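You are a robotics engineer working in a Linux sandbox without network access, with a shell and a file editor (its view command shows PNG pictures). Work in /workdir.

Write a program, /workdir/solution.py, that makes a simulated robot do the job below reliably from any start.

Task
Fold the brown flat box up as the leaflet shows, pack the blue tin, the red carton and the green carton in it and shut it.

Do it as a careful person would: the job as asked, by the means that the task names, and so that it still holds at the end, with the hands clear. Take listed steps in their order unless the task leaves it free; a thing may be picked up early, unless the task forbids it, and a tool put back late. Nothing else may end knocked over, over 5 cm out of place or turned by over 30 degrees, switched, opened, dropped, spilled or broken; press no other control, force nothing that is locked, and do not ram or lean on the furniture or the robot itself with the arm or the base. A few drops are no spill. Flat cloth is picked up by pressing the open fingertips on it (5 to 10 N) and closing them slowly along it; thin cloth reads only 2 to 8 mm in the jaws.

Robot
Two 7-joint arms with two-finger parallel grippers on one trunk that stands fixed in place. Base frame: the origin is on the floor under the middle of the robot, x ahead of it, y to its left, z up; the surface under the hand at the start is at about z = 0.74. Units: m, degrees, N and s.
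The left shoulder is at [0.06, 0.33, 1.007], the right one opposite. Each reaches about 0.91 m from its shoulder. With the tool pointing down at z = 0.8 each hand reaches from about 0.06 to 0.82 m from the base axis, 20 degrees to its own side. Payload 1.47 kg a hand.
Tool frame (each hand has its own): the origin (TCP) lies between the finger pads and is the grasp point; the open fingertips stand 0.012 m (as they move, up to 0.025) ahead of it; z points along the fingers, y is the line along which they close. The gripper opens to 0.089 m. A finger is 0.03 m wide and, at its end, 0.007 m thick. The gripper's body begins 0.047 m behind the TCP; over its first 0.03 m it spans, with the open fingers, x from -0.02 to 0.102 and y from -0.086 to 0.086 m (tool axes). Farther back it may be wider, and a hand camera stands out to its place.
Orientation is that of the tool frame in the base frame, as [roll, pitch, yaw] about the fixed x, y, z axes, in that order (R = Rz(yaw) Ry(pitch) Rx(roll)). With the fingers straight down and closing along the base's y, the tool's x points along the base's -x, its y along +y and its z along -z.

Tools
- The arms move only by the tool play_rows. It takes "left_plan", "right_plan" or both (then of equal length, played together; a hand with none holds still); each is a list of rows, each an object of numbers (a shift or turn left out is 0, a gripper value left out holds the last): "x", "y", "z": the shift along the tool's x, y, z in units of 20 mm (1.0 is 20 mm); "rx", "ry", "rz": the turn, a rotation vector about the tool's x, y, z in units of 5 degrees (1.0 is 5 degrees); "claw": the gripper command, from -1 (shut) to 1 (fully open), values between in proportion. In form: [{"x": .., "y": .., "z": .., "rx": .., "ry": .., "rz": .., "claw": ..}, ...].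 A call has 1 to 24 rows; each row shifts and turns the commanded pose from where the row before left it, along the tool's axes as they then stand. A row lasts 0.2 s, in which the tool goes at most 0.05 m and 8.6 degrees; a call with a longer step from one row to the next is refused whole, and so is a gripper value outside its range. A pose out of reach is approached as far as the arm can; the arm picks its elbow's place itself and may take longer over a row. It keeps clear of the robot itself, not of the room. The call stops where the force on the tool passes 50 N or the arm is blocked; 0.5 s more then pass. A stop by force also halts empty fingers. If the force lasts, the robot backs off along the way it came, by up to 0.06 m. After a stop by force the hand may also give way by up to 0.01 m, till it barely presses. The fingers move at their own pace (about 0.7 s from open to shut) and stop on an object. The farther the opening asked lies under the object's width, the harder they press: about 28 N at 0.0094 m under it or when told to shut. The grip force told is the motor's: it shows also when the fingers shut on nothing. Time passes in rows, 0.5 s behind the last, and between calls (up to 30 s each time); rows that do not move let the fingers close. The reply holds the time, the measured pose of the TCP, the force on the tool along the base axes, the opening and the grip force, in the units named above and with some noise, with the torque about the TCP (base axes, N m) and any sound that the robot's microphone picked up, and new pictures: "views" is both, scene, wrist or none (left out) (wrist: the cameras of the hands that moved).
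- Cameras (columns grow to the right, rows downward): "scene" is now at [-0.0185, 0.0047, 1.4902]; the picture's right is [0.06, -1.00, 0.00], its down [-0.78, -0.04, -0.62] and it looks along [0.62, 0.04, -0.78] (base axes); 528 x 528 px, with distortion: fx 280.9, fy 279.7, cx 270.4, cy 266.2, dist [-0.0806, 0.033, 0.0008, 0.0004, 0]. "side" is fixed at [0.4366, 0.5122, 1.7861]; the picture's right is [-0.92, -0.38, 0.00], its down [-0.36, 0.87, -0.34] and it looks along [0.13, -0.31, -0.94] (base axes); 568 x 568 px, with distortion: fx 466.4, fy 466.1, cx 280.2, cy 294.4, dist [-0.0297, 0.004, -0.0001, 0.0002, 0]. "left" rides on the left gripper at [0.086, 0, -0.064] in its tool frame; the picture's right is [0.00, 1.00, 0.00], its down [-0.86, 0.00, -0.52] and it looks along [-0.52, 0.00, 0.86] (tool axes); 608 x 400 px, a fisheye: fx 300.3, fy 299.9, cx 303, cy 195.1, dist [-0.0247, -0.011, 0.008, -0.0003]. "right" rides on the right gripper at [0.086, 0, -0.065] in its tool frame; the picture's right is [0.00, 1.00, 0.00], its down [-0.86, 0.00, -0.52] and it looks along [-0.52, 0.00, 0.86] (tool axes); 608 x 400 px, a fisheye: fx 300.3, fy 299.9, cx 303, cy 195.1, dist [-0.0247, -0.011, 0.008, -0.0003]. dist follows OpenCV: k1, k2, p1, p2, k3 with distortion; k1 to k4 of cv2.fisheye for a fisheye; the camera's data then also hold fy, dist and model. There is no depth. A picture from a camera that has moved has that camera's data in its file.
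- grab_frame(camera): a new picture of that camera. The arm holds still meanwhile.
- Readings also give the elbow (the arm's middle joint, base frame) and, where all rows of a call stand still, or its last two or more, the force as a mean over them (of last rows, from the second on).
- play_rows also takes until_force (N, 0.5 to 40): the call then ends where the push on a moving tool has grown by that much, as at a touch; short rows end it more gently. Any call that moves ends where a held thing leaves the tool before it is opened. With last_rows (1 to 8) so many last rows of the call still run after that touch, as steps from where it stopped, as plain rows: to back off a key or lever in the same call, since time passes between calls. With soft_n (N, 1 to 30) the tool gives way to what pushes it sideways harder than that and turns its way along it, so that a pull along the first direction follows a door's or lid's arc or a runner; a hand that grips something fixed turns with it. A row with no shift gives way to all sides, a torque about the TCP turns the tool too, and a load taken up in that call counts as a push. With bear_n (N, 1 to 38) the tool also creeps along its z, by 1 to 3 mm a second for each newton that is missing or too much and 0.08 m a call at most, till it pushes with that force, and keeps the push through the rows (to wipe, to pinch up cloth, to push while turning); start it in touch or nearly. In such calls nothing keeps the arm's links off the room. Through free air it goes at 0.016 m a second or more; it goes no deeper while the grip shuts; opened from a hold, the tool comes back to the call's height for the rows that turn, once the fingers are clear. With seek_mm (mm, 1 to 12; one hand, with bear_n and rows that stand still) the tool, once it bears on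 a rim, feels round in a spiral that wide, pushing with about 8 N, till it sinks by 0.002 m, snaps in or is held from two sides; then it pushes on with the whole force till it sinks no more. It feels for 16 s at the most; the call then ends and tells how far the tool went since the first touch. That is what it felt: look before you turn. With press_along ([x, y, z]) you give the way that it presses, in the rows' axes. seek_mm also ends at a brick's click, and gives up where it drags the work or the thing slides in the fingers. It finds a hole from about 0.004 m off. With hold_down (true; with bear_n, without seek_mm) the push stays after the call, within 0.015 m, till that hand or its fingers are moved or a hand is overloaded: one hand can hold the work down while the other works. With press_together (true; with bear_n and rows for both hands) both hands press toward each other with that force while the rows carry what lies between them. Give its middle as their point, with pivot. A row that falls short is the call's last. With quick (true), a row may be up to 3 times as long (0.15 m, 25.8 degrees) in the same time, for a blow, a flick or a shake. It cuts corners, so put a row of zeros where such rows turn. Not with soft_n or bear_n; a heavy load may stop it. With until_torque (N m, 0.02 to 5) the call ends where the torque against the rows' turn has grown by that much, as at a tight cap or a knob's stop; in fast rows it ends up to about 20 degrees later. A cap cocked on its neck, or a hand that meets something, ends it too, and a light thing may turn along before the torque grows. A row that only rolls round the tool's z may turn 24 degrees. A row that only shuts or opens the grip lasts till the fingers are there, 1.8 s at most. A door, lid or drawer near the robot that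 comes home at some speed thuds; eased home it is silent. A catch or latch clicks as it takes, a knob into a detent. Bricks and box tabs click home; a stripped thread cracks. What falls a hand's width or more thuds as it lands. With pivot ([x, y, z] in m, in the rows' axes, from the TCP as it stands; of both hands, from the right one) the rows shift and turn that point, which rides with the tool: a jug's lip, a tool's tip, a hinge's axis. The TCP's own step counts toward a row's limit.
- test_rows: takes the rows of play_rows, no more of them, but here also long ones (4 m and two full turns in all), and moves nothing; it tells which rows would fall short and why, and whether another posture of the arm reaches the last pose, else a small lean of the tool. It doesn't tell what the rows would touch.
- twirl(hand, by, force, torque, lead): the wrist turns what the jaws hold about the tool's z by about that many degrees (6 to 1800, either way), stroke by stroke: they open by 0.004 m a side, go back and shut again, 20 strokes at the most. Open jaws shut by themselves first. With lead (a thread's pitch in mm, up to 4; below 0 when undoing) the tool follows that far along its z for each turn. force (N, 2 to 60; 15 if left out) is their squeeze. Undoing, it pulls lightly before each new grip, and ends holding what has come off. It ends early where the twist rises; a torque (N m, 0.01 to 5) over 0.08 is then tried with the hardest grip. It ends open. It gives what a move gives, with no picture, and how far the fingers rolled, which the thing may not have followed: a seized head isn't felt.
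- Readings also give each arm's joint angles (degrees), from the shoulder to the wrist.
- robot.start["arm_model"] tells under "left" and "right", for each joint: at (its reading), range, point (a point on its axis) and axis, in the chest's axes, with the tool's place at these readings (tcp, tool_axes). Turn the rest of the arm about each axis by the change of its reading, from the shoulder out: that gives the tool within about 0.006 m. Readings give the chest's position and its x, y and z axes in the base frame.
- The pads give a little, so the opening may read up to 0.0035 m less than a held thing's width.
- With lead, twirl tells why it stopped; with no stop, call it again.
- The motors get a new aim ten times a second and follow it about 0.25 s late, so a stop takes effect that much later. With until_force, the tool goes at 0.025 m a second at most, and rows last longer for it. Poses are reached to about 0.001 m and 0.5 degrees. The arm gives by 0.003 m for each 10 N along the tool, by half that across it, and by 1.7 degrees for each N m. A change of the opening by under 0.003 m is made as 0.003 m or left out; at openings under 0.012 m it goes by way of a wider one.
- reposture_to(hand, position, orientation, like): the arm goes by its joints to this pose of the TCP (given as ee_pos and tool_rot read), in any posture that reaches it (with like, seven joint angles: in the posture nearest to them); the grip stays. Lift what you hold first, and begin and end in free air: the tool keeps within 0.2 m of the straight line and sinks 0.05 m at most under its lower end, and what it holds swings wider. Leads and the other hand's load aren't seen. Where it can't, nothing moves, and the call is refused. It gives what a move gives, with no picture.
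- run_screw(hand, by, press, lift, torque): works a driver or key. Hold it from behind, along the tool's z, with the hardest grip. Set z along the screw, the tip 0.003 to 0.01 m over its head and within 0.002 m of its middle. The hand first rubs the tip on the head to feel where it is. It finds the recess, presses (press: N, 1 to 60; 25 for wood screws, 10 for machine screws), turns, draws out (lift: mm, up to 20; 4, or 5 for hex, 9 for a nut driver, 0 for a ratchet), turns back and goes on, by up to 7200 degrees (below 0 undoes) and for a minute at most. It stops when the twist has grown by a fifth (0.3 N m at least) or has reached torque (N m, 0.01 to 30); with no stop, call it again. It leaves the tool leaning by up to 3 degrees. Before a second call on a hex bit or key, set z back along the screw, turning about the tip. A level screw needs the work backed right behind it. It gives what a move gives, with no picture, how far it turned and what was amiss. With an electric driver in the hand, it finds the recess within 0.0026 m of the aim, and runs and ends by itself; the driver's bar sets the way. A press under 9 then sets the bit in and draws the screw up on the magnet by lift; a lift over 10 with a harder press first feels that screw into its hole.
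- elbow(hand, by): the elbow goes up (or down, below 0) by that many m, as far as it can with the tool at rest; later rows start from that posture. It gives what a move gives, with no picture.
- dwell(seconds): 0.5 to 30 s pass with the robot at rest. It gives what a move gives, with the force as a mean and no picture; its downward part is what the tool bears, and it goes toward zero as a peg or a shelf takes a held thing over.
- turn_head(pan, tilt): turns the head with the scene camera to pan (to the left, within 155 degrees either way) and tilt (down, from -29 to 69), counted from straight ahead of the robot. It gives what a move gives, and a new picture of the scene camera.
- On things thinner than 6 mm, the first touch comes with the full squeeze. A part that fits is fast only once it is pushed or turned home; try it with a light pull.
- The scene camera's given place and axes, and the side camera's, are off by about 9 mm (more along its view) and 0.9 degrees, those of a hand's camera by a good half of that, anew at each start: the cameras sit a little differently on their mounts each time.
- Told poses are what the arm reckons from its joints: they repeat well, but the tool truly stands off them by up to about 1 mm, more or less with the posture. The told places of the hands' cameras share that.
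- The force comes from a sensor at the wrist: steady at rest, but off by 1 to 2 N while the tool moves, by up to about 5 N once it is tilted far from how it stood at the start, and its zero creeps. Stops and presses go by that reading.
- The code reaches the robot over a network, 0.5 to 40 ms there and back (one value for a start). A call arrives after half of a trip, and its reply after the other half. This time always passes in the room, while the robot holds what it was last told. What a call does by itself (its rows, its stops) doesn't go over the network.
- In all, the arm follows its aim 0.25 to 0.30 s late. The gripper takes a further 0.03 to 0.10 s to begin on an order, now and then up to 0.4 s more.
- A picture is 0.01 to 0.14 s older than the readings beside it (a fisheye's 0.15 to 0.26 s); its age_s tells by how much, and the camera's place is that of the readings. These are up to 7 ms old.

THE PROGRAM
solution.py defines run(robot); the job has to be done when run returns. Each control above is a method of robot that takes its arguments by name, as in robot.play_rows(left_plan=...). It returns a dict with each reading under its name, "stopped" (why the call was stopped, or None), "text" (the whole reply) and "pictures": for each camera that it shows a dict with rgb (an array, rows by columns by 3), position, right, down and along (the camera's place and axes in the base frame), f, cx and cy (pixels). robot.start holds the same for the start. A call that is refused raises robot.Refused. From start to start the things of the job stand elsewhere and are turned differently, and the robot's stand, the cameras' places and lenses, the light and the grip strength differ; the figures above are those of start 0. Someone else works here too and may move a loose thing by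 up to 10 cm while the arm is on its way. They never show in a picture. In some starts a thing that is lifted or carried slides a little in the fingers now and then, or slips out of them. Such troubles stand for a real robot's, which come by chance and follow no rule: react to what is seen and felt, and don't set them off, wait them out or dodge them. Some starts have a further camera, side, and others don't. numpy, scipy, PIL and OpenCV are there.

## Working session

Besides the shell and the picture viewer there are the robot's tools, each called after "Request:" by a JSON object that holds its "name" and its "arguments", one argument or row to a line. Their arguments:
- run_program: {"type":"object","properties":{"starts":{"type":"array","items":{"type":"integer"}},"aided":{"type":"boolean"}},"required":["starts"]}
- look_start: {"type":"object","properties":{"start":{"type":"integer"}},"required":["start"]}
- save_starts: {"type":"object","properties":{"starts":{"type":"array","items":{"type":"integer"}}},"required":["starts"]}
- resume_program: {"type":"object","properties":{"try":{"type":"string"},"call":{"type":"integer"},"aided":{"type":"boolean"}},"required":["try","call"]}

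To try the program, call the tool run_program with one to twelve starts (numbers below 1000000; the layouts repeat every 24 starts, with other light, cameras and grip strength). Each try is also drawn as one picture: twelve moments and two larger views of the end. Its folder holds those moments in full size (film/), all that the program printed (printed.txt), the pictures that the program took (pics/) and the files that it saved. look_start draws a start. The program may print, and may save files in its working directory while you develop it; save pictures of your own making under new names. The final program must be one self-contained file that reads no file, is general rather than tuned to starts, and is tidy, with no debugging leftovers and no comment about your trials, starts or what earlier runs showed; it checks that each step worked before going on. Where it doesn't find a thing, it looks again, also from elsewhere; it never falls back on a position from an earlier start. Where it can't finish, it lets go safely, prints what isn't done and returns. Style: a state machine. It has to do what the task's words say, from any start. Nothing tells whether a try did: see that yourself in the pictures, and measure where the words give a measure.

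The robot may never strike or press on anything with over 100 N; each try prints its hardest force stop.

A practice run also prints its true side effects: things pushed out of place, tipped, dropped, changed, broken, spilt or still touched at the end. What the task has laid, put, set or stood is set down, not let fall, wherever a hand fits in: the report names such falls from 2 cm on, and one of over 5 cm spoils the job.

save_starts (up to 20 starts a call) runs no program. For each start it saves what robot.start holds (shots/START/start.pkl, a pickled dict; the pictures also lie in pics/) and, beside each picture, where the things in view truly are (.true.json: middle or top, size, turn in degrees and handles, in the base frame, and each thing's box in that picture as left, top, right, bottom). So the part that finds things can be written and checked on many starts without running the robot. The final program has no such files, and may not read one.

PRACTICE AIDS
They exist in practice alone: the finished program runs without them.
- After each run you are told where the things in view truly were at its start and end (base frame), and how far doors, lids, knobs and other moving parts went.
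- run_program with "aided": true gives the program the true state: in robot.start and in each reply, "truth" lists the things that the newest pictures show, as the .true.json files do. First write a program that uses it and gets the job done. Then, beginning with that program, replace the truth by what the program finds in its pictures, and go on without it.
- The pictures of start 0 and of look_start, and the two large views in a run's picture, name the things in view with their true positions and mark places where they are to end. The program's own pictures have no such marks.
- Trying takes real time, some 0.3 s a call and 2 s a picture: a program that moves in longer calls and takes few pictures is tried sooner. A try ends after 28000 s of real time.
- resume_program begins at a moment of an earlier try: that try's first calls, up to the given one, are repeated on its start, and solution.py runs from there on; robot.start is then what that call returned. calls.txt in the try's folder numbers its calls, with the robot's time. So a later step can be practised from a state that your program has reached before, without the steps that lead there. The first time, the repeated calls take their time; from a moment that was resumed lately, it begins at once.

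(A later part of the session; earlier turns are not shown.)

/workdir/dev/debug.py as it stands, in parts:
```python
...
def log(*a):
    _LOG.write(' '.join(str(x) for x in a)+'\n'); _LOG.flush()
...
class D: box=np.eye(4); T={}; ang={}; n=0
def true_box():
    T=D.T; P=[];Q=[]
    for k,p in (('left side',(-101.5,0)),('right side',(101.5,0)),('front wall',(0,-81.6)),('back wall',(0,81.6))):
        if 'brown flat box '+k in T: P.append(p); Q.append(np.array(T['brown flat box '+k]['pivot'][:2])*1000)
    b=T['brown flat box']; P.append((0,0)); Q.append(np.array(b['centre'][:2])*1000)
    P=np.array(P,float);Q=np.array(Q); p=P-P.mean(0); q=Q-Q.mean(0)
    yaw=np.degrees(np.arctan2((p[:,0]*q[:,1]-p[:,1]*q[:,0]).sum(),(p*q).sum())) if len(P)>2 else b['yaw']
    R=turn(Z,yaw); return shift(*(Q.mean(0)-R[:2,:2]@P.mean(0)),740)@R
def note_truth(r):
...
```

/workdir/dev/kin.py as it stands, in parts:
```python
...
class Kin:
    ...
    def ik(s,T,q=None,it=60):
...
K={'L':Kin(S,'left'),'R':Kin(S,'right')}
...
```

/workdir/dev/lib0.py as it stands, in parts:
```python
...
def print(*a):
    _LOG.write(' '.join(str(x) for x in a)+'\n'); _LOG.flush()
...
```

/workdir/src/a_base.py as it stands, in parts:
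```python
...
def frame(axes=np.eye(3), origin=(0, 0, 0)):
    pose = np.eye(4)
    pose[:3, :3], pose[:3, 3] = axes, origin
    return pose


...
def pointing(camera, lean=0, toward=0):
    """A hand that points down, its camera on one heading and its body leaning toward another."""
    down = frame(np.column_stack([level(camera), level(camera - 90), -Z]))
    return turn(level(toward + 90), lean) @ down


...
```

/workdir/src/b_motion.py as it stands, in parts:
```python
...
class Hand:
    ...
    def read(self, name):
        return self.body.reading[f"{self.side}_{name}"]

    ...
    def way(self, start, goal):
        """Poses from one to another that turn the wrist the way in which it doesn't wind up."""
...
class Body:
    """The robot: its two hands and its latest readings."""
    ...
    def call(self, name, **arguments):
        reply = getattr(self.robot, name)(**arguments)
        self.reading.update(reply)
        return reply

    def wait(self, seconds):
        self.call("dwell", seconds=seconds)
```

```bash
cd /workdir && cat dev/kin.py dev/geo.py vis.py mont.py dev/layouts.py; ls runs | tr '\n' ' '; ls runs/035_start16
```

```text
import sys,pickle; sys.path.insert(0,'/workdir/src')
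from a_base import *
np.set_printoptions(precision=1,suppress=True,linewidth=200)
def rod(a,t):
    K=np.array([[0,-a[2],a[1]],[a[2],0,-a[0]],[-a[1],a[0],0]]); return np.eye(3)+np.sin(t)*K+(1-np.cos(t))*K@K
class Kin:
    def __init__(s,start,side):
        m=start['arm_model'][side]; c=np.array(start['chest position'])*1000
        s.q0=np.radians(m['at']); s.ax=np.array(m['axis']); s.ax/=np.linalg.norm(s.ax,axis=1)[:,None]; s.pt=np.array(m['point'])*1000+c
        s.T=frame(Rotation.from_matrix(np.array(m['tool_axes']).T).as_matrix(),np.array(m['tcp'])*1000+c); s.rng=np.radians(m['range']); s.side=side
    def fk(s,q):
        R=np.eye(3); p=np.zeros(3); A=[];P=[]
        for i in range(7):
            A.append(R@s.ax[i]); P.append(R@s.pt[i]+p); r=rod(s.ax[i],q[i]-s.q0[i]); p=p+R@(s.pt[i]-r@s.pt[i]); R=R@r
        return frame(R,p)@s.T,np.array(A),np.array(P)
    def ik(s,T,q=None,it=60):
        if q is None:
            sg=1 if s.side=='right' else -1
            w=T[:3,3]-T[:3,2]*247-s.pt[0]; az=heading(w)
            q=np.radians([sg*az+15,0,-15,110,0,70,-sg*wrap(heading(T[:3,0])-az)])
        q=q.copy()
        for k in range(it):
            F,A,P=s.fk(q); e=np.r_[(T[:3,3]-F[:3,3])/300,Rotation.from_matrix(T[:3,:3]@F[:3,:3].T).as_rotvec()]
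            if np.linalg.norm(e)<1e-4 and k>8: break
            J=np.r_[np.cross(A,F[:3,3]-P).T/300,A.T]; Ji=J.T@np.linalg.inv(J@J.T+1e-4*np.eye(6))
            mid=s.rng.mean(1); half=(s.rng[:,1]-s.rng[:,0])/2; u=(q-mid)/half
            g=-0.3*u**9; g[2]+=-0.1*(q[2]+0.3)
            d=Ji@e+(np.eye(7)-Ji@J)@g*(k<it-10)
            q=np.clip(q+d*min(1,0.3/np.abs(d).max()),s.rng[:,0],s.rng[:,1])
        return q,np.linalg.norm(e)*300
    def balls(s,q,w=0):
        T,A,P=s.fk(q)
        B=[(carry(T,p),r) for p,r in hand_balls(w)]
        B+=[(P[5],58)]+[(P[5]+np.sign(A[4]@(P[3]-P[5]))*A[4]*d,48) for d in (70,140,210,280)]+[(P[3],60)]
        B+=[(P[1]+(P[3]-P[1])*f,58) for f in (0,.33,.66)]+[(P[0]-Z*d,65) for d in (80,160,240)]
        return np.array([b[0] for b in B]),np.array([b[1] for b in B])
def hand_balls(w=0):
    t=tip_ahead(w); B=[]
    for sg in (1,-1):
        B+=[((0,sg*(w/2+4),t-20),14),((0,sg*(w/2+14),t-52),20),((0,sg*26,-72),26)]
    return B+[((86,0,-68),24),((55,0,-105),18),((0,0,-110),42),((0,0,-165),42),((0,0,-210),44),((0,0,-250),44)]
def gap(a,b):
    d=np.linalg.norm(a[0][:,None]-b[0][None],axis=2)-a[1][:,None]-b[1][None]; i=np.unravel_index(d.argmin(),d.shape); return d.min(),i
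S=pickle.load(open('/workdir/shots/16/start.pkl','rb'))
K={'L':Kin(S,'left'),'R':Kin(S,'right')}
if __name__=='__main__':
    for i in (0,15):
        s=pickle.load(open(f'/workdir/shots/{i}/start.pkl','rb'))
        print(K['R'].fk(np.radians(s['right_joint angles']))[0][:3,3],s['right_ee_pos'])
    for x in (200,260,300,600,700,750,800):
        q,e=K['L'].ik(place((x,330,740),pointing(90))); print(x,np.degrees(q),round(e,1))
import sys; sys.path.insert(0,'/workdir/dev')
from kin import *
exec(open('/workdir/src/c_box.py').read())
from scipy.spatial import cKDTree
def grid(xs,ys,zs,step=4):
    g=[np.linspace(a,b,max(2,int(abs(b-a)/step)+1)) for a,b in (xs,ys,zs)]
    P=np.stack(np.meshgrid(*g,indexing='ij'),-1); m=np.ones(P.shape[:3],bool); m[1:-1,1:-1,1:-1]=False
    return P[m]
def hand_pts(w=0):
    t=tip_ahead(w); P={}
    f=[];k=[]
    for sg in (1,-1):
        f.append(grid((-15,15),(sg*w/2,sg*(w/2+7)),(t-11,t),3))
        f.append(grid((-15,15),(sg*w/2,sg*(w/2+15)),(t-45,t-11),3))
        for z,y in ((45,18),(52,26),(60,38),(71,52)): k.append(grid((-17,17),(sg*w/2,sg*(w/2*.8+y)),(t-z-8,t-z)))
    P['finger']=np.vstack(f); k.append(grid((-20,20),(-52-w/3,52+w/3),(-77,-50))); k.append(grid((-37,37),(-55,55),(-150,-77),6)); P['palm']=np.vstack(k)
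    u=np.random.default_rng(0).normal(size=(400,3)); u/=np.linalg.norm(u,axis=1)[:,None]
    P['cam']=np.vstack([u*24+(86,0,-68),grid((20,86),(-15,15),(-115,-85),6)])
    return P
_H={}
def panel_pts(name,step=3):
    o=np.array(PANELS[name][3],np.float32); lo,hi=o.min(0),o.max(0)
    P=np.stack(np.meshgrid(np.linspace(lo[0],hi[0],int((hi[0]-lo[0])/step)+2),np.linspace(lo[1],hi[1],int((hi[1]-lo[1])/step)+2)),-1).reshape(-1,2)
    P=P[[cv2.pointPolygonTest(o,tuple(map(float,p)),True)>-.1 for p in P]]
    return np.c_[P,np.full(len(P),1.5)]
PP={n:panel_pts(n) for n in PANELS}
def clear(T,angles,w=0,parts=('palm','cam'),skip=(),table=True):
    """least distance between hand parts (pose T in the box frame) and panels"""
    if w not in _H: _H[w]={k:cKDTree(v) for k,v in hand_pts(w).items()}
    I=np.linalg.inv(T); best=(1e9,)
    for n in PANELS:
        if n in skip: continue
        Q=carry(I@folding(n,angles),PP[n])
        for p in parts:
            d=_H[w][p].query(Q,distance_upper_bound=60)[0].min()-1.5
            if d<best[0]: best=(round(d),p,n)
    if table:
        for p in parts:
            d=carry(T,_H[w][p].data)[:,2].min()
            if d<best[0] and p!='finger': best=(round(d),p,'table')
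    return best
def box(x,y,yaw): return shift(x,y,740)@turn(Z,yaw)
import cv2,json,numpy as np
def loadpic(f):
    d=json.load(open(f.replace('.png','.json'))); d={k:(np.array(v) if isinstance(v,list) else v) for k,v in d.items()}
    d['rgb']=cv2.imread(f)[...,::-1].copy(); return d
def project(c,P):
    Q=(P-c['position'])@np.array([c['right'],c['down'],c['along']]).T
    x,y,z=Q[...,0],Q[...,1],Q[...,2]; k=c['dist']
    if c['model']=='fisheye':
        r=np.hypot(x,y)+1e-12; t=np.arctan2(r,z); t2=t*t
        s=t*(1+t2*(k[0]+t2*(k[1]+t2*(k[2]+t2*k[3]))))/r
        u,v=x*s,y*s
    else:
        a,b=x/z,y/z; r2=a*a+b*b; s=1+r2*(k[0]+r2*(k[1]+r2*k[4]))
        u=a*s+2*k[2]*a*b+k[3]*(r2+2*a*a); v=b*s+k[2]*(r2+2*b*b)+2*k[3]*a*b
    return np.stack([c['cx']+c['f']*u,c['cy']+c['fy']*v],-1)
def ortho(c,o,ex,ey,nx,ny):
    i,j=np.meshgrid(np.arange(nx),np.arange(ny))
    uv=project(c,np.array(o)+i[...,None]*np.array(ex)+j[...,None]*np.array(ey)).astype(np.float32)
    return cv2.remap(c['rgb'],uv[...,0],uv[...,1],cv2.INTER_CUBIC)[...,::-1].copy()
import sys, cv2, numpy as np
def mont(ims, cols, scale=1.0):
    ims=[cv2.resize(i,None,fx=scale,fy=scale,interpolation=cv2.INTER_CUBIC if scale>1 else cv2.INTER_AREA) for i in ims]
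    h=max(i.shape[0] for i in ims); w=max(i.shape[1] for i in ims)
    rows=(len(ims)+cols-1)//cols
    o=np.zeros((rows*h,cols*w,3),np.uint8)
    for k,i in enumerate(ims):
        o[k//cols*h:k//cols*h+i.shape[0],k%cols*w:k%cols*w+i.shape[1]]=i
    return o
if __name__=='__main__':
    out=sys.argv[1]; cols=int(sys.argv[2]); sc=float(sys.argv[3])
    ims=[]
    for f in sys.argv[4:]:
        i=cv2.imread(f); cv2.putText(i,f[-30:],(3,14),0,0.45,(0,255,255),1); ims.append(i)
    cv2.imwrite(out,mont(ims,cols,sc))
import sys; sys.path.insert(0,'/workdir')
from vis import *; from mont import mont
import json
ims=[]
for s in range(24):
    c=loadpic(f'shots/{s}/pics/000_side.png')
    S=0.0033
    im=ortho(c,[0.95,0.75,0.741],[0,-S,0],[-S,0,0],380,260)
    def px(x,y): return (int((0.75-y)/S),int((0.95-x)/S))
    for x in (0.2,0.4,0.6,0.8): cv2.line(im,px(x,0.75),px(x,-0.5),(0,255,255),1)
    for y in (-0.2,0,0.2,0.4,0.6): cv2.line(im,px(0.1,y),px(0.95,y),(0,255,255) if y else (0,0,255),1)
    cv2.circle(im,px(0.06,-0.33),int(0.70/S),(255,0,0),1)
    cv2.putText(im,str(s),(5,20),0,0.7,(0,0,255),2)
    ims.append(im)
cv2.imwrite('v/a.png',np.vstack([np.hstack(ims[i*4:i*4+4]) for i in range(6)]))
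003_start17 004_start16 005_start16 006_start16 007_start16 008_start16 008_start17 009_start16 009_start17 010_start16 011_start16 012_start16 013_start16 014_start16 015_start16 016_start16 017_start16 018_start16 019_start16 020_start16 021_start16 022_start16 023_start16 024_start16 025_start16 026_start16 027_start16 028_start16 029_start16 030_start16 031_start16 032_start16 033_start16 034_start16 035_start16 calls.txt
film
film.png
log.txt
pics
printed.txt
solution.py
```

```bash
cd /workdir && python3 dev/layouts.py && python3 -c "
import json,glob
print(json.load(open('shots/16/pics/000_scene.true.json')) if glob.glob('shots/16/pics/000_scene.true.json') else glob.glob('shots/16/*/*'))" | cut -c1-3500; ls shots/16 shots/16/pics
```

```text
{'time_s': 0.0, 'things': [{'name': 'brown flat box', 'centre': [0.449, 0.211, 0.741], 'size': [0.203, 0.163, 0.003], 'yaw': 0.0, 'tilt': 0, 'foot_top_z': [0.74, 0.743], 'box': [174, 234, 234, 290]}, {'name': 'blue tin', 'centre': [0.43, -0.228, 0.755], 'size': [0.124, 0.056, 0.019], 'yaw': -11.0, 'tilt': 0, 'foot_top_z': [0.746, 0.765], 'box': [338, 244, 359, 283]}, {'name': 'brown flat box inside', 'top': [0.449, 0.213, 0.743], 'size': [0.176, 0.126], 'yaw': 0.0}, {'name': 'red carton', 'centre': [0.449, -0.146, 0.756], 'size': [0.096, 0.046, 0.02], 'yaw': -16.0, 'tilt': 0, 'foot_top_z': [0.746, 0.766], 'box': [310, 242, 331, 273]}, {'name': 'green carton', 'centre': [0.467, -0.07, 0.755], 'size': [0.062, 0.042, 0.018], 'yaw': -16.0, 'tilt': 0, 'foot_top_z': [0.746, 0.764], 'box': [287, 242, 305, 264]}, {'name': 'goods board', 'centre': [0.448, -0.152, 0.743], 'size': [0.17, 0.22, 0.006], 'yaw': -13.0, 'tilt': 0, 'foot_top_z': [0.74, 0.746], 'box': [282, 232, 360, 291]}, {'name': 'brown flat box left side', 'centre': [0.323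, 0.211, 0.741], 'moves': 'turns', 'axis': [0.0, 1.0, 0.0], 'pivot': [0.347, 0.211, 0.741], 'now': 0.0, 'shut_open': [90.0, 0.0], 'box': [172, 289, 229, 304]}, {'name': 'brown flat box front wall', 'centre': [0.449, 0.105, 0.741], 'moves': 'turns', 'axis': [-1.0, 0.0, 0.0], 'pivot': [0.449, 0.129, 0.741], 'now': -0.0, 'shut_open': [90.0, 0.0], 'box': [229, 234, 249, 290]}, {'name': 'brown flat box back wall', 'centre': [0.449, 0.317, 0.741], 'moves': 'turns', 'axis': [1.0, 0.0, 0.0], 'pivot': [0.449, 0.293, 0.741], 'now': -0.0, 'shut_open': [90.0, 0.0], 'box': [158, 234, 186, 289]}, {'name': 'brown flat box wall top', 'centre': [0.449, 0.078, 0.741], 'moves': 'turns', 'axis': [-1.0, 0.0, 0.0], 'pivot': [0.449, 0.081, 0.741], 'now': -0.0, 'shut_open': [90.0, 0.0], 'box': [246, 235, 250, 289]}, {'name': 'brown flat box left front ear', 'centre': [0.323, 0.104, 0.741], 'handles': [[0.333, 0.081, 0.741]], 'moves': 'turns', 'axis': [-1.0, 0.0, 0.0], 'pivot': [0.323, 0.133, 0.741], 'now': -0.0, 'shut_open': [90.0, 0.0], 'box': [227, 290, 249, 304]}, {'name': 'brown flat box left back ear', 'centre': [0.324, 0.316, 0.741], 'handles': [[0.333, 0.337, 0.741]], 'moves': 'turns', 'axis': [1.0, 0.0, 0.0], 'pivot': [0.323, 0.289, 0.741], 'now': 0.0, 'shut_open': [90.0, 0.0], 'box': [154, 289, 175, 303]}, {'name': 'brown flat box inner wall', 'centre': [0.449, 0.051, 0.741], 'handles': [[0.449, 0.035, 0.741]], 'moves': 'turns', 'axis': [-1.0, 0.0, 0.0], 'pivot': [0.449, 0.075, 0.741], 'now': 0.0, 'shut_open': [90.0, 0.0], 'box': [248, 235, 265, 289]}, {'name': 'brown flat box right side', 'centre': [0.575, 0.211, 0.741], 'moves': 'turns', 'axis': [0.0, -1.0, 0.0], 'pivot': [0.55, 0.211, 0.741], 'now': 0.0, 'shut_open': [90.0, 0.0], 'box': [186, 223, 235, 234]}, {'name': 'brown flat box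 right front ear', 'centre': [0.574, 0.103, 0.741], 'handles': [[0.57, 0.081, 0.741]], 'moves': 'turns', 'axis': [-1.0, 0.0, 0.0], 'pivot': [0.575, 0.133, 0.741], 'now': -0.0, 'shut_open': [90.0, 0.0], 'box': [233, 224, 252, 234]}, {'name': 'brown flat box right back ear', 'centre': [0.574, 0.316, 0.741], 'handles': [[0.57, 0.337, 0.741]], 'moves': 'turns', 'axis': [1.0, 0.0, 0.0], 'pivot': [0.575, 0.289, 0.741], 'now': 0.0, 'shut_open': [90.0, 0.0], 'box': [170, 224, 188, 234]}]}
shots/16:
pics
start.pkl

shots/16/pics:
000_left.json
000_left.png
000_left.true.json
000_right.json
000_right.png
000_right.true.json
000_scene.json
000_scene.png
000_scene.true.json
000_side.json
000_side.png
000_side.true.json
```

View /workdir/v/a.png

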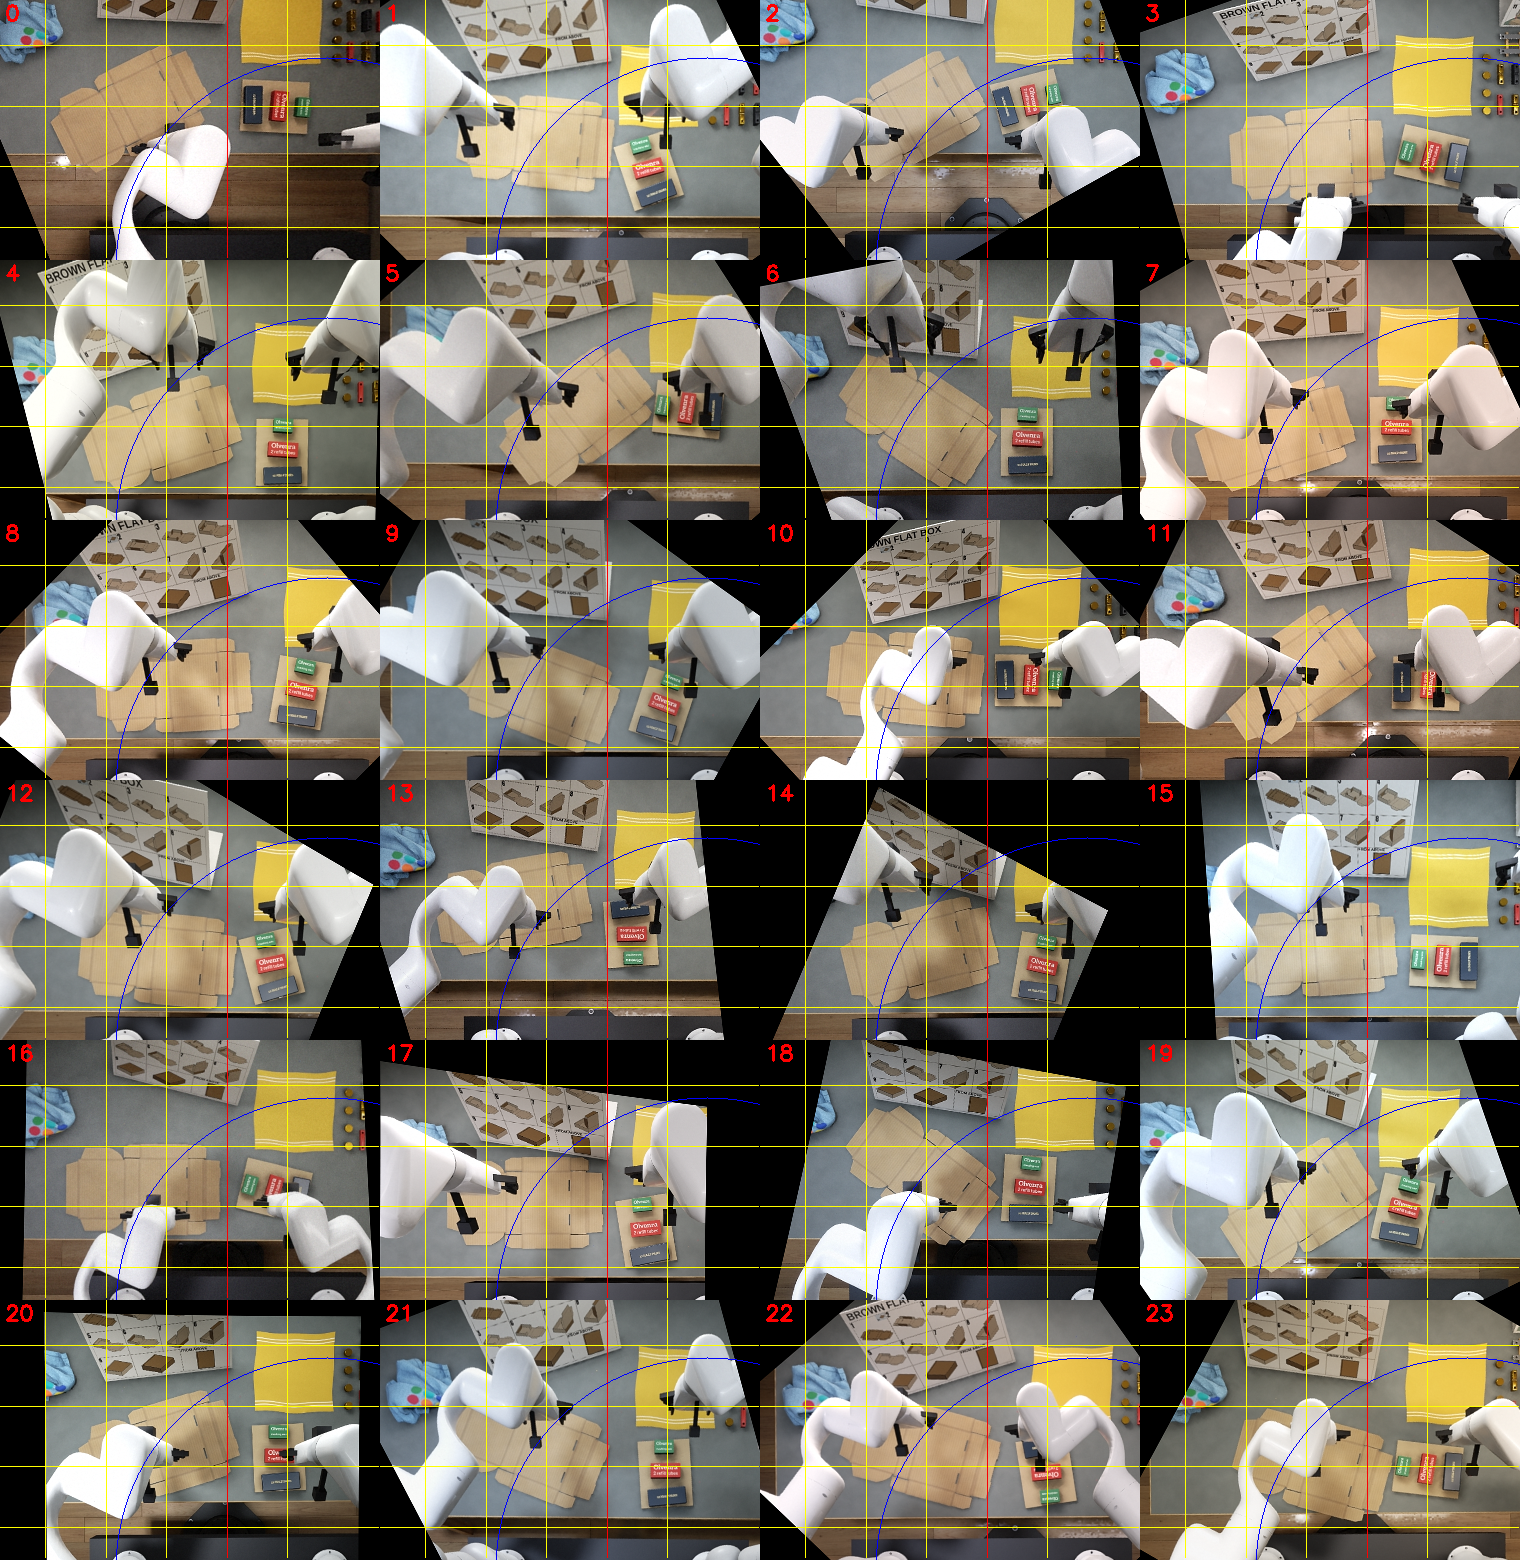

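```bash
cd /workdir && cat > dev/tab.py <<'E'
import json,glob,pickle
for s in range(24):
    T={}
    for f in glob.glob(f'shots/{s}/pics/*.true.json'):
        for t in json.load(open(f))['things']: T[t['name']]=t
    if s==0: print([k for k in T if not k.startswith('brown')])
    def p(n):
        t=T.get(n)
        return f"({t['centre'][0]*1000:4.0f},{t['centre'][1]*1000:4.0f},{t.get('yaw',0):4.0f})" if t else '      -         '
    st=pickle.load(open(f'shots/{s}/start.pkl','rb'))
    print(f"{s:2d}",'box',p('brown flat box'),'board',p('goods board'),'tin',p('blue tin'),[ (k,p(k),T[k].get('size')) for k in T if not k.startswith(('brown','blue tin','red carton','green carton','goods'))][:3], 'head',st['head pan, tilt'] if 'head pan, tilt' in st else '')
print(st.keys())
E
python3 dev/tab.py; cat runs/035_start16/printed.txt | head -30
```

```text
['blue tin', 'red carton', 'green carton', 'goods board']
 0 box ( 608, 269,  26) board ( 587,-144, 177) tin ( 591, -67, 179) [] head [3.2, 51.4]
 1 box ( 471, 168,  -6) board ( 381,-135, -71) tin ( 307,-160, -69) [] head [7.6, 56.1]
 2 box ( 583, 199,  29) board ( 604,-146,-165) tin ( 584, -70,-163) [] head [0.8, 53.9]
 3 box ( 454, 130,   4) board ( 443,-213, -13) tin ( 425,-289, -11) [('thumb nut', '( 595,-392,  90)', [0.025, 0.025, 0.017])] head [-10.3, 58.8]
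 4 box ( 396, 151,  17) board ( 317,-182, -91) tin ( 239,-181, -89) [('box leaflet', '( 709, 263, -71)', [0.42, 0.193, 0.265])] head [1.3, 62.0]
 5 box ( 475,  50,  38) board ( 461,-263,  -6) tin ( 453,-340,  -4) [('thumb nut', '( 595,-442,  90)', [0.025, 0.025, 0.017])] head [-11.8, 58.2]
 6 box ( 378, 166, -34) board ( 333,-135, -91) tin ( 255,-134, -89) [('yellow towel', '( 609,-218,   0)', None), ('thumb nut', '( 495,-392,  90)', [0.025, 0.025, 0.017])] head [12.2, 68.8]
 7 box ( 390, 242,  17) board ( 386, -94, -89) tin ( 308, -95, -87) [] head [10.4, 60.0]
 8 box ( 407, 108,   3) board ( 383,-237,-100) tin ( 306,-224, -98) [('yellow towel', '( 659,-318,   0)', None), ('thumb nut', '( 545,-492,  90)', [0.025, 0.025, 0.017])] head [0.0, 68.8]
 9 box ( 358, 163, -20) board ( 331,-183,-108) tin ( 256,-159,-106) [] head [6.1, 68.3]
10 box ( 420, 204,  -5) board ( 419,-131, 180) tin ( 419, -53,-178) [('thumb nut', '( 545,-342,  90)', [0.025, 0.025, 0.017])] head [7.6, 53.7]
11 box ( 470, 171,  34) board ( 404,-196, 178) tin ( 407,-118, 180) [('thumb nut', '( 595,-442,  90)', [0.025, 0.025, 0.017])] head [-5.7, 55.0]
12 box ( 351, 159,  -5) board ( 335,-147, -75) tin ( 260,-167, -73) [('yellow towel', '( 609,-218,   0)', None), ('thumb nut', '( 495,-392,  90)', [0.025, 0.025, 0.017])] head [-0.7, 63.6]
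13 box ( 542, 232,  10) board ( 437, -90,  94) tin ( 514, -85,  96) [('yellow towel', '( 709,-168,   0)', None)] head [10.7, 57.1]
14 box ( 398, 168,  14) board ( 329,-174,-100) tin ( 252,-161, -98) [('box leaflet', '( 707, 157,-106)', [0.42, 0.193, 0.265])] head [-10.6, 54.5]
15 box ( 404,  93,   4) board       -          tin ( 358,-326,  -1) [] head [-12.1, 61.0]
16 box ( 449, 211,   0) board ( 448,-152, -13) tin ( 430,-228, -11) [] head [0.7, 57.3]
17 box ( 425, 197,   0) board ( 334,-128, -81) tin ( 257,-141, -79) [('box leaflet', '( 691, 187, -99)', [0.42, 0.193, 0.265])] head [6.5, 62.3]
18 box ( 457, 169, -37) board ( 450,-131, -93) tin ( 372,-126, -91) [] head [0.3, 68.8]
19 box ( 440, 173,  33) board ( 388,-115,-102) tin ( 312, -99,-100) [('thumb nut', '( 603,-342,  90)', [0.025, 0.025, 0.017]), ('yellow towel', '( 659,-168,   0)', None)] head [10.7, 59.5]
20 box ( 476, 165,  16) board ( 427,-165, -88) tin ( 349,-168, -86) [] head [11.6, 54.2]
21 box ( 442, 202, -20) board ( 377,-185, -86) tin ( 300,-191, -84) [('thumb nut', '( 603,-392,  90)', [0.025, 0.025, 0.017]), ('yellow towel', '( 659,-219,   0)', None)] head [5.9, 57.8]
22 box ( 435, 167, -16) board ( 382,-182,  98) tin ( 459,-171, 100) [] head [-4.8, 65.2]
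23 box ( 379, 110, -16) board ( 376,-206,  -7) tin ( 366,-283,  -5) [] head [-12.2, 57.5]
dict_keys(['stopped', 'text', 'time', 'left_ee_pos', 'left_tool_rot', 'left_contact_force', 'left_torque', 'left_grip_width', 'left_gripper_force', 'left_joint angles', 'left_elbow', 'right_ee_pos', 'right_tool_rot', 'right_contact_force', 'right_torque', 'right_grip_width', 'right_gripper_force', 'right_joint angles', 'right_elbow', 'chest position', 'chest axes', 'head pan, tilt', 'pictures', 'arm_model'])
```

```bash
cd /workdir && python3 mont.py v/a.png 3 1.0 shots/{0,4,6,12,15,18}/pics/000_scene.png
```

```text
(no output)
```

View /workdir/v/a.png

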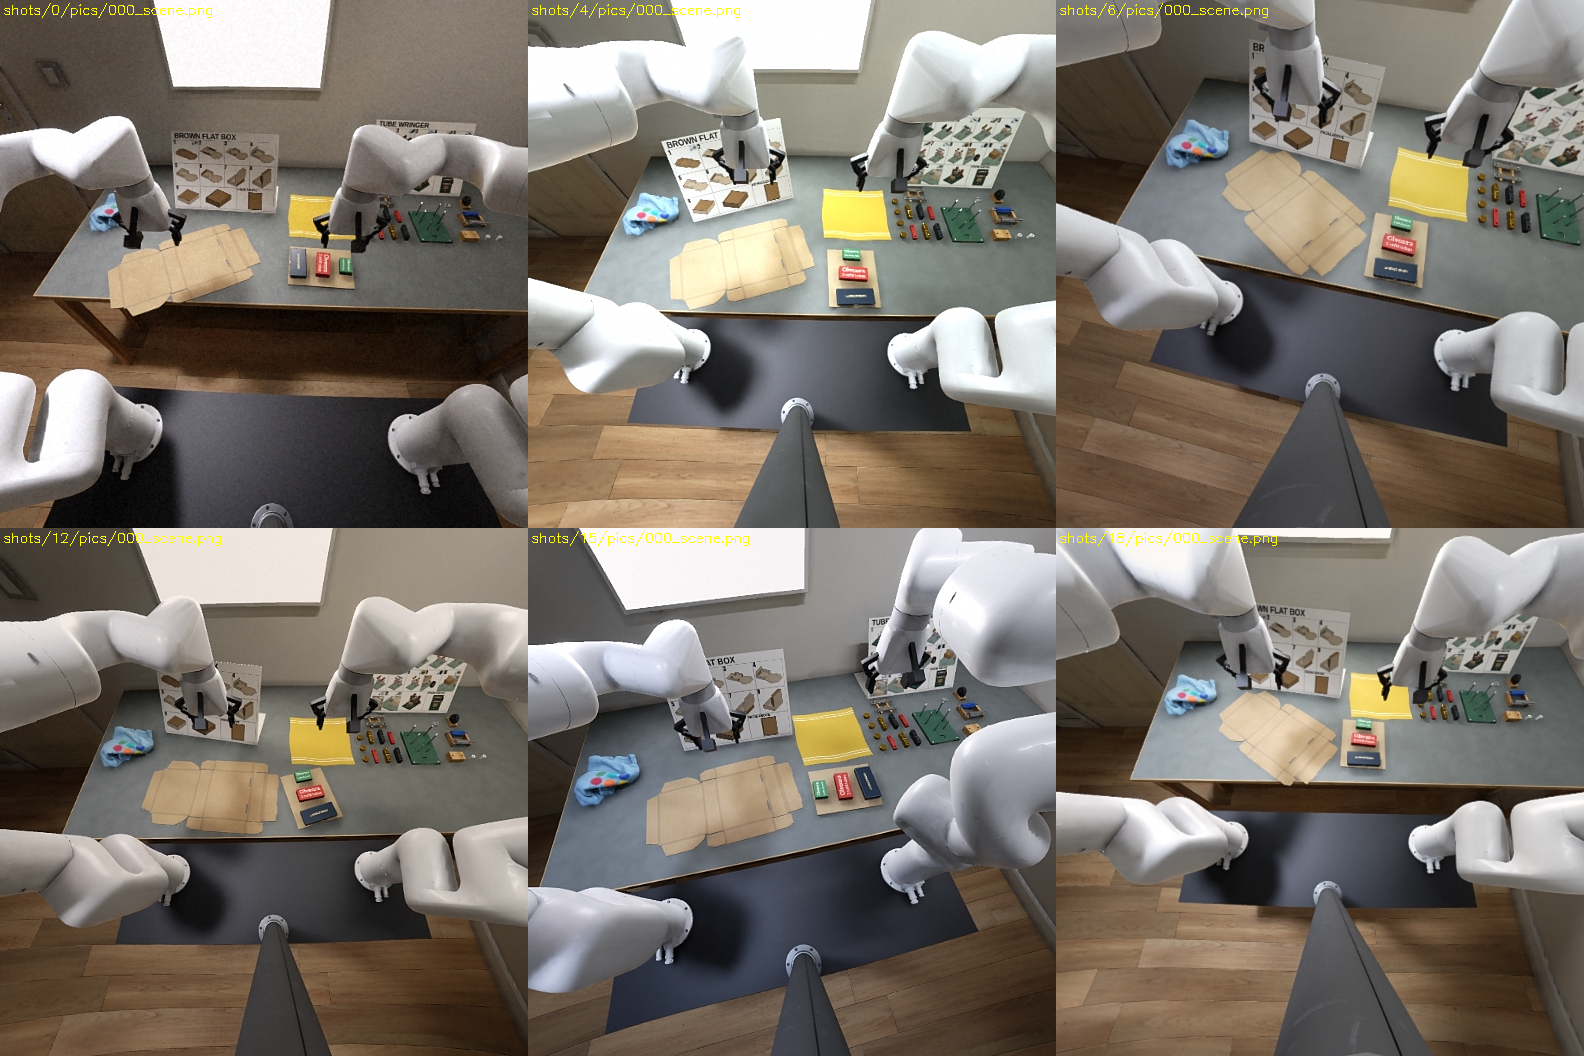

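```bash
cd /workdir && cat > dev/tab2.py <<'E'
import json,glob,pickle,numpy as np
np.set_printoptions(precision=0,suppress=True,linewidth=220)
for s in range(24):
    st=pickle.load(open(f'shots/{s}/start.pkl','rb'))
    T={}
    for f in glob.glob(f'shots/{s}/pics/*.true.json'):
        for t in json.load(open(f))['things']: T[t['name']]=t
    P=st['pictures']
    print(f"{s:2d}",np.array(st['left_ee_pos'])*1000,np.array(st['left_tool_rot']),np.array(st['right_ee_pos'])*1000,np.array(st['right_tool_rot']),T['brown flat box']['foot_top_z'][0],T['brown flat box']['size'],np.array(st['left_joint angles'])[[0,2,6]],np.array(st['right_joint angles'])[[0,2,6]],round(P['scene']['f']),round(P['left']['f']),'side' in P)
print(st['arm_model']['left']['range'],st['arm_model']['left']['point'])
print({k:(v if k!='rgb' else v.shape) for k,v in P['left'].items()})
E
python3 dev/tab2.py; cat runs/035_start16/calls.txt | tail -5; ls runs/035_start16/pics | head
```

```text
 0 [ 443.  299. 1014.] [ 180.    0. -180.] [ 467. -160.  993.] [ 180.    0. -180.] 0.74 [0.203, 0.163, 0.003] [  73.  -54. -149.] [ 103.  -71. -138.] 281 300 True
 1 [ 424.  250. 1026.] [ 180.    0. -180.] [ 435. -158. 1052.] [ 180.    0. -180.] 0.74 [0.203, 0.163, 0.003] [  33.  -18. -161.] [  86.  -51. -140.] 278 300 True
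 2 [ 463.  266. 1010.] [-180.    0. -180.] [ 442. -136. 1036.] [-180.    0.  180.] 0.74 [0.203, 0.163, 0.003] [  84.  -61. -146.] [  55.  -26. -149.] 270 300 True
 3 [ 379.   97. 1081.] [180.  -0. 180.] [ 379. -264. 1080.] [-180.    0. -180.] 0.74 [0.203, 0.163, 0.003] [  43.   -6. -142.] [  74.  -40. -139.] 255 300 True
 4 [ 446.  123. 1059.] [180.   0. 180.] [ 419. -197. 1065.] [-180.    0.  180.] 0.74 [0.203, 0.163, 0.003] [  41.  -12. -150.] [  81.  -47. -139.] 234 300 True
 5 [ 384.   75. 1082.] [-180.    0. -180.] [ 420. -263. 1056.] [180.   0. 180.] 0.74 [0.203, 0.163, 0.003] [  40.   -1. -142.] [  86.  -52. -136.] 258 300 True
 6 [ 432.  168. 1069.] [-180.    0.  180.] [ 430. -171. 1039.] [-180.    0.  180.] 0.74 [0.203, 0.163, 0.003] [  40.  -14. -153.] [  82.  -49. -140.] 266 300 True
 7 [ 398.  236. 1065.] [-180.    0. -180.] [ 376. -110. 1064.] [-180.    0. -180.] 0.74 [0.203, 0.163, 0.003] [  36.  -16. -157.] [  48.  -11. -142.] 264 300 True
 8 [ 442.  137. 1019.] [-180.    0.  180.] [ 476. -273.  977.] [180.  -0. 180.] 0.74 [0.203, 0.163, 0.003] [  40.  -12. -151.] [  80.  -64. -152.] 271 300 True
 9 [ 425.  184. 1048.] [ 180.   -0. -180.] [ 417. -200. 1041.] [-180.    0.  180.] 0.74 [0.203, 0.163, 0.003] [  39.  -15. -154.] [  81.  -48. -138.] 251 300 True
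10 [ 422.  189. 1042.] [-180.    0. -180.] [ 440. -142. 1008.] [180.  -0. 180.] 0.74 [0.203, 0.163, 0.003] [  39.  -15. -154.] [  83.  -52. -142.] 249 300 True
11 [ 374.  117. 1079.] [180.  -0. 180.] [ 411. -213. 1031.] [-180.    0.  180.] 0.74 [0.203, 0.163, 0.003] [  61.  -22. -139.] [  80.  -48. -138.] 259 300 True
12 [ 435.  158. 1030.] [-180.    0. -180.] [ 423. -188. 1029.] [-180.    0. -180.] 0.74 [0.203, 0.163, 0.003] [  40.  -14. -152.] [  81.  -49. -139.] 220 300 True
13 [ 390.  248. 1046.] [ 180.    0. -180.] [ 454.  -90. 1023.] [180.   0. 180.] 0.74 [0.203, 0.163, 0.003] [  81.  -46. -134.] [  26.    5. -149.] 218 300 True
14 [509. 175. 977.] [-180.    0. -180.] [ 412. -210. 1052.] [-180.    0. -180.] 0.74 [0.203, 0.163, 0.003] [  14.    5. -161.] [  79.  -46. -139.] 239 300 True
15 [451. 106. 977.] [180.   0. 180.] [ 466. -350. 1060.] [ 180.    0. -180.] 0.74 [0.203, 0.163, 0.003] [  27.    3. -150.] [-60.  48. 162.] 246 300 True
16 [ 415.  204. 1035.] [ 180.    0. -180.] [ 445. -126. 1018.] [-180.    0. -180.] 0.74 [0.203, 0.163, 0.003] [  38.  -16. -155.] [  42.  -14. -150.] 281 300 True
17 [ 413.  209. 1064.] [-180.    0.  180.] [ 429. -175. 1071.] [-180.    0. -180.] 0.74 [0.203, 0.163, 0.003] [  38.  -15. -156.] [  84.  -49. -140.] 226 300 True
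18 [ 424.  186. 1053.] [ 180.    0. -180.] [ 421. -193. 1025.] [180.   0. 180.] 0.74 [0.203, 0.163, 0.003] [  39.  -15. -154.] [  81.  -49. -139.] 217 300 True
19 [ 406.  222. 1069.] [-180.    0. -180.] [ 441. -140.  989.] [-180.    0. -180.] 0.74 [0.203, 0.163, 0.003] [  37.  -16. -156.] [  74.  -44. -146.] 261 300 True
20 [ 422.  189. 1020.] [180.   0. 180.] [ 422. -189. 1005.] [180.   0. 180.] 0.74 [0.203, 0.163, 0.003] [  39.  -15. -154.] [  81.  -50. -139.] 233 300 True
21 [ 437.  152. 1051.] [-180.    0.  180.] [ 481. -232. 1011.] [ 180.    0. -180.] 0.74 [0.203, 0.163, 0.003] [  40.  -13. -152.] [  97.  -69. -141.] 292 300 True
22 [479. 173. 982.] [ 180.   -0. -180.] [ 426. -182. 1051.] [-180.    0.  180.] 0.74 [0.203, 0.163, 0.003] [  31.  -10. -159.] [  83.  -49. -139.] 278 300 True
23 [ 438.  149. 1028.] [-180.    0. -180.] [ 439. -237. 1017.] [180.   0. 180.] 0.74 [0.203, 0.163, 0.003] [  40.  -13. -152.] [  96.  -60. -130.] 238 300 True
[[-175.0, 175.0], [-116.0, 118.0], [-175.0, 175.0], [-3.0, 181.0], [-175.0, 175.0], [-95.0, 178.0], [-175.0, 175.0]] [[0.06, 0.33, 0.0], [0.06, 0.33, 0.0], [0.0145, 0.3683, 0.2869], [0.0605, 0.3452, 0.2973], [0.3712, 0.1842, 0.2679], [0.3712, 0.1842, 0.2679], [0.4383, 0.1486, 0.1709]]
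{'position': array([0., 0., 1.]), 'right': array([-0.,  1., -0.]), 'down': array([1., 0., 1.]), 'along': array([ 1.,  0., -1.]), 'f': 300.3, 'cx': 303.0, 'cy': 195.1, 'fy': 299.9, 'dist': array([-0., -0.,  0., -0.]), 'model': 'fisheye', 'age_s': 0.163, 'rgb': (400, 608, 3)}
247 531.0 s dwell
248 541.5 s dwell
249 543.7 s play_rows
250 564.2 s dwell
251 564.9 s play_rows
297_left.json
297_left.png
297_right.json
297_right.png
297_scene.json
297_scene.png
310_left.json
310_left.png
310_right.json
310_right.png
```

```bash
cd /workdir && df -h . | tail -1 && python3 - <<'E'
import sys; sys.path.insert(0,'dev')
from kin import *
for k,p,c in (('L',(280,540,1020),100),('R',(280,-480,1020),-100)):
    q,e=K[k].ik(frame(pointing(c)[:3,:3],p)); print(k,np.degrees(q),e)
E
cat > dev/g1.py <<'E'

import pickle
def run(robot):
    body = Body(robot); L, R = body.left, body.right
    note_truth(robot.start); box = D.box = true_box()
    shots = []
    def both(paths, **o):
        rows = {h: h.rows(p, 45, 8.4) for h, p in paths.items()}
        n = max(len(r) for r in rows.values())
        for f in range(0, n, 24):
            r = body.call('play_rows', **{h.side + '_plan': (r + [{}] * n)[f:min(n, f + 24)] for h, r in rows.items()})
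        for h, p in paths.items(): h.aim = p[-1]
    def snap(*cams):
        for c in cams:
            r = body.call('grab_frame', camera=c)
            p = dict(r['pictures'][c]); p['rgb'] = cv2.imencode('.png', p['rgb'])[1]
            shots.append(dict(camera=c, pic=p, pose=None if c == 'scene' else getattr(body, c).pose, truth=r.get('truth')))
    both({h: [frame(h.aim[:3, :3], (350, y, 1080))] for h, y in ((L, 330), (R, -330))})
    log(L.read('joint angles'), R.read('joint angles'))
    for h, y, cam, like in ((L, 540, 100, (-10, -30, -30, 150, 0, 40, 55)), (R, -480, -100, (0, -30, -30, 150, 0, 40, 65))):
        r = body.call('reposture_to', hand=h.side, position=[0.28, y / 1000, 1.02], orientation=[180, 0, cam], like=list(like))
        h.aim = h.pose
        log(h.read('joint angles'), h.read('elbow'))
    r = body.call('turn_head', pan=10, tilt=58)
    snap('scene', 'left', 'right')
    def at(x, y, z, cam): return box @ frame(pointing(cam)[:3, :3], (x, y, z))
    for l, r in ((at(0, 150, 230, 80), at(-40, -160, 230, -90)), (at(30, 40, 200, -45), at(-170, -60, 200, 180))):
        both({L: L.way(L.aim, l), R: R.way(R.aim, r)})
        log(L.read('joint angles'), R.read('joint angles'))
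        body.wait(0.5)
        snap('left', 'right')
    pickle.dump(shots, open('shots.pkl', 'wb'))
    log('real', round(time.time() - _T0))
E
./B g1
```

```text
/dev/vda        252G  1.7G   80G   3% /
L [-27.3 -35.6 -12.8 139.   -7.7  76.   64.1] 0.0008433376855678788
R [-18.5 -44.  -11.6 143.9  -8.1  79.5  74.6] 0.0011303055114401824
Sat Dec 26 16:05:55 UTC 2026
```

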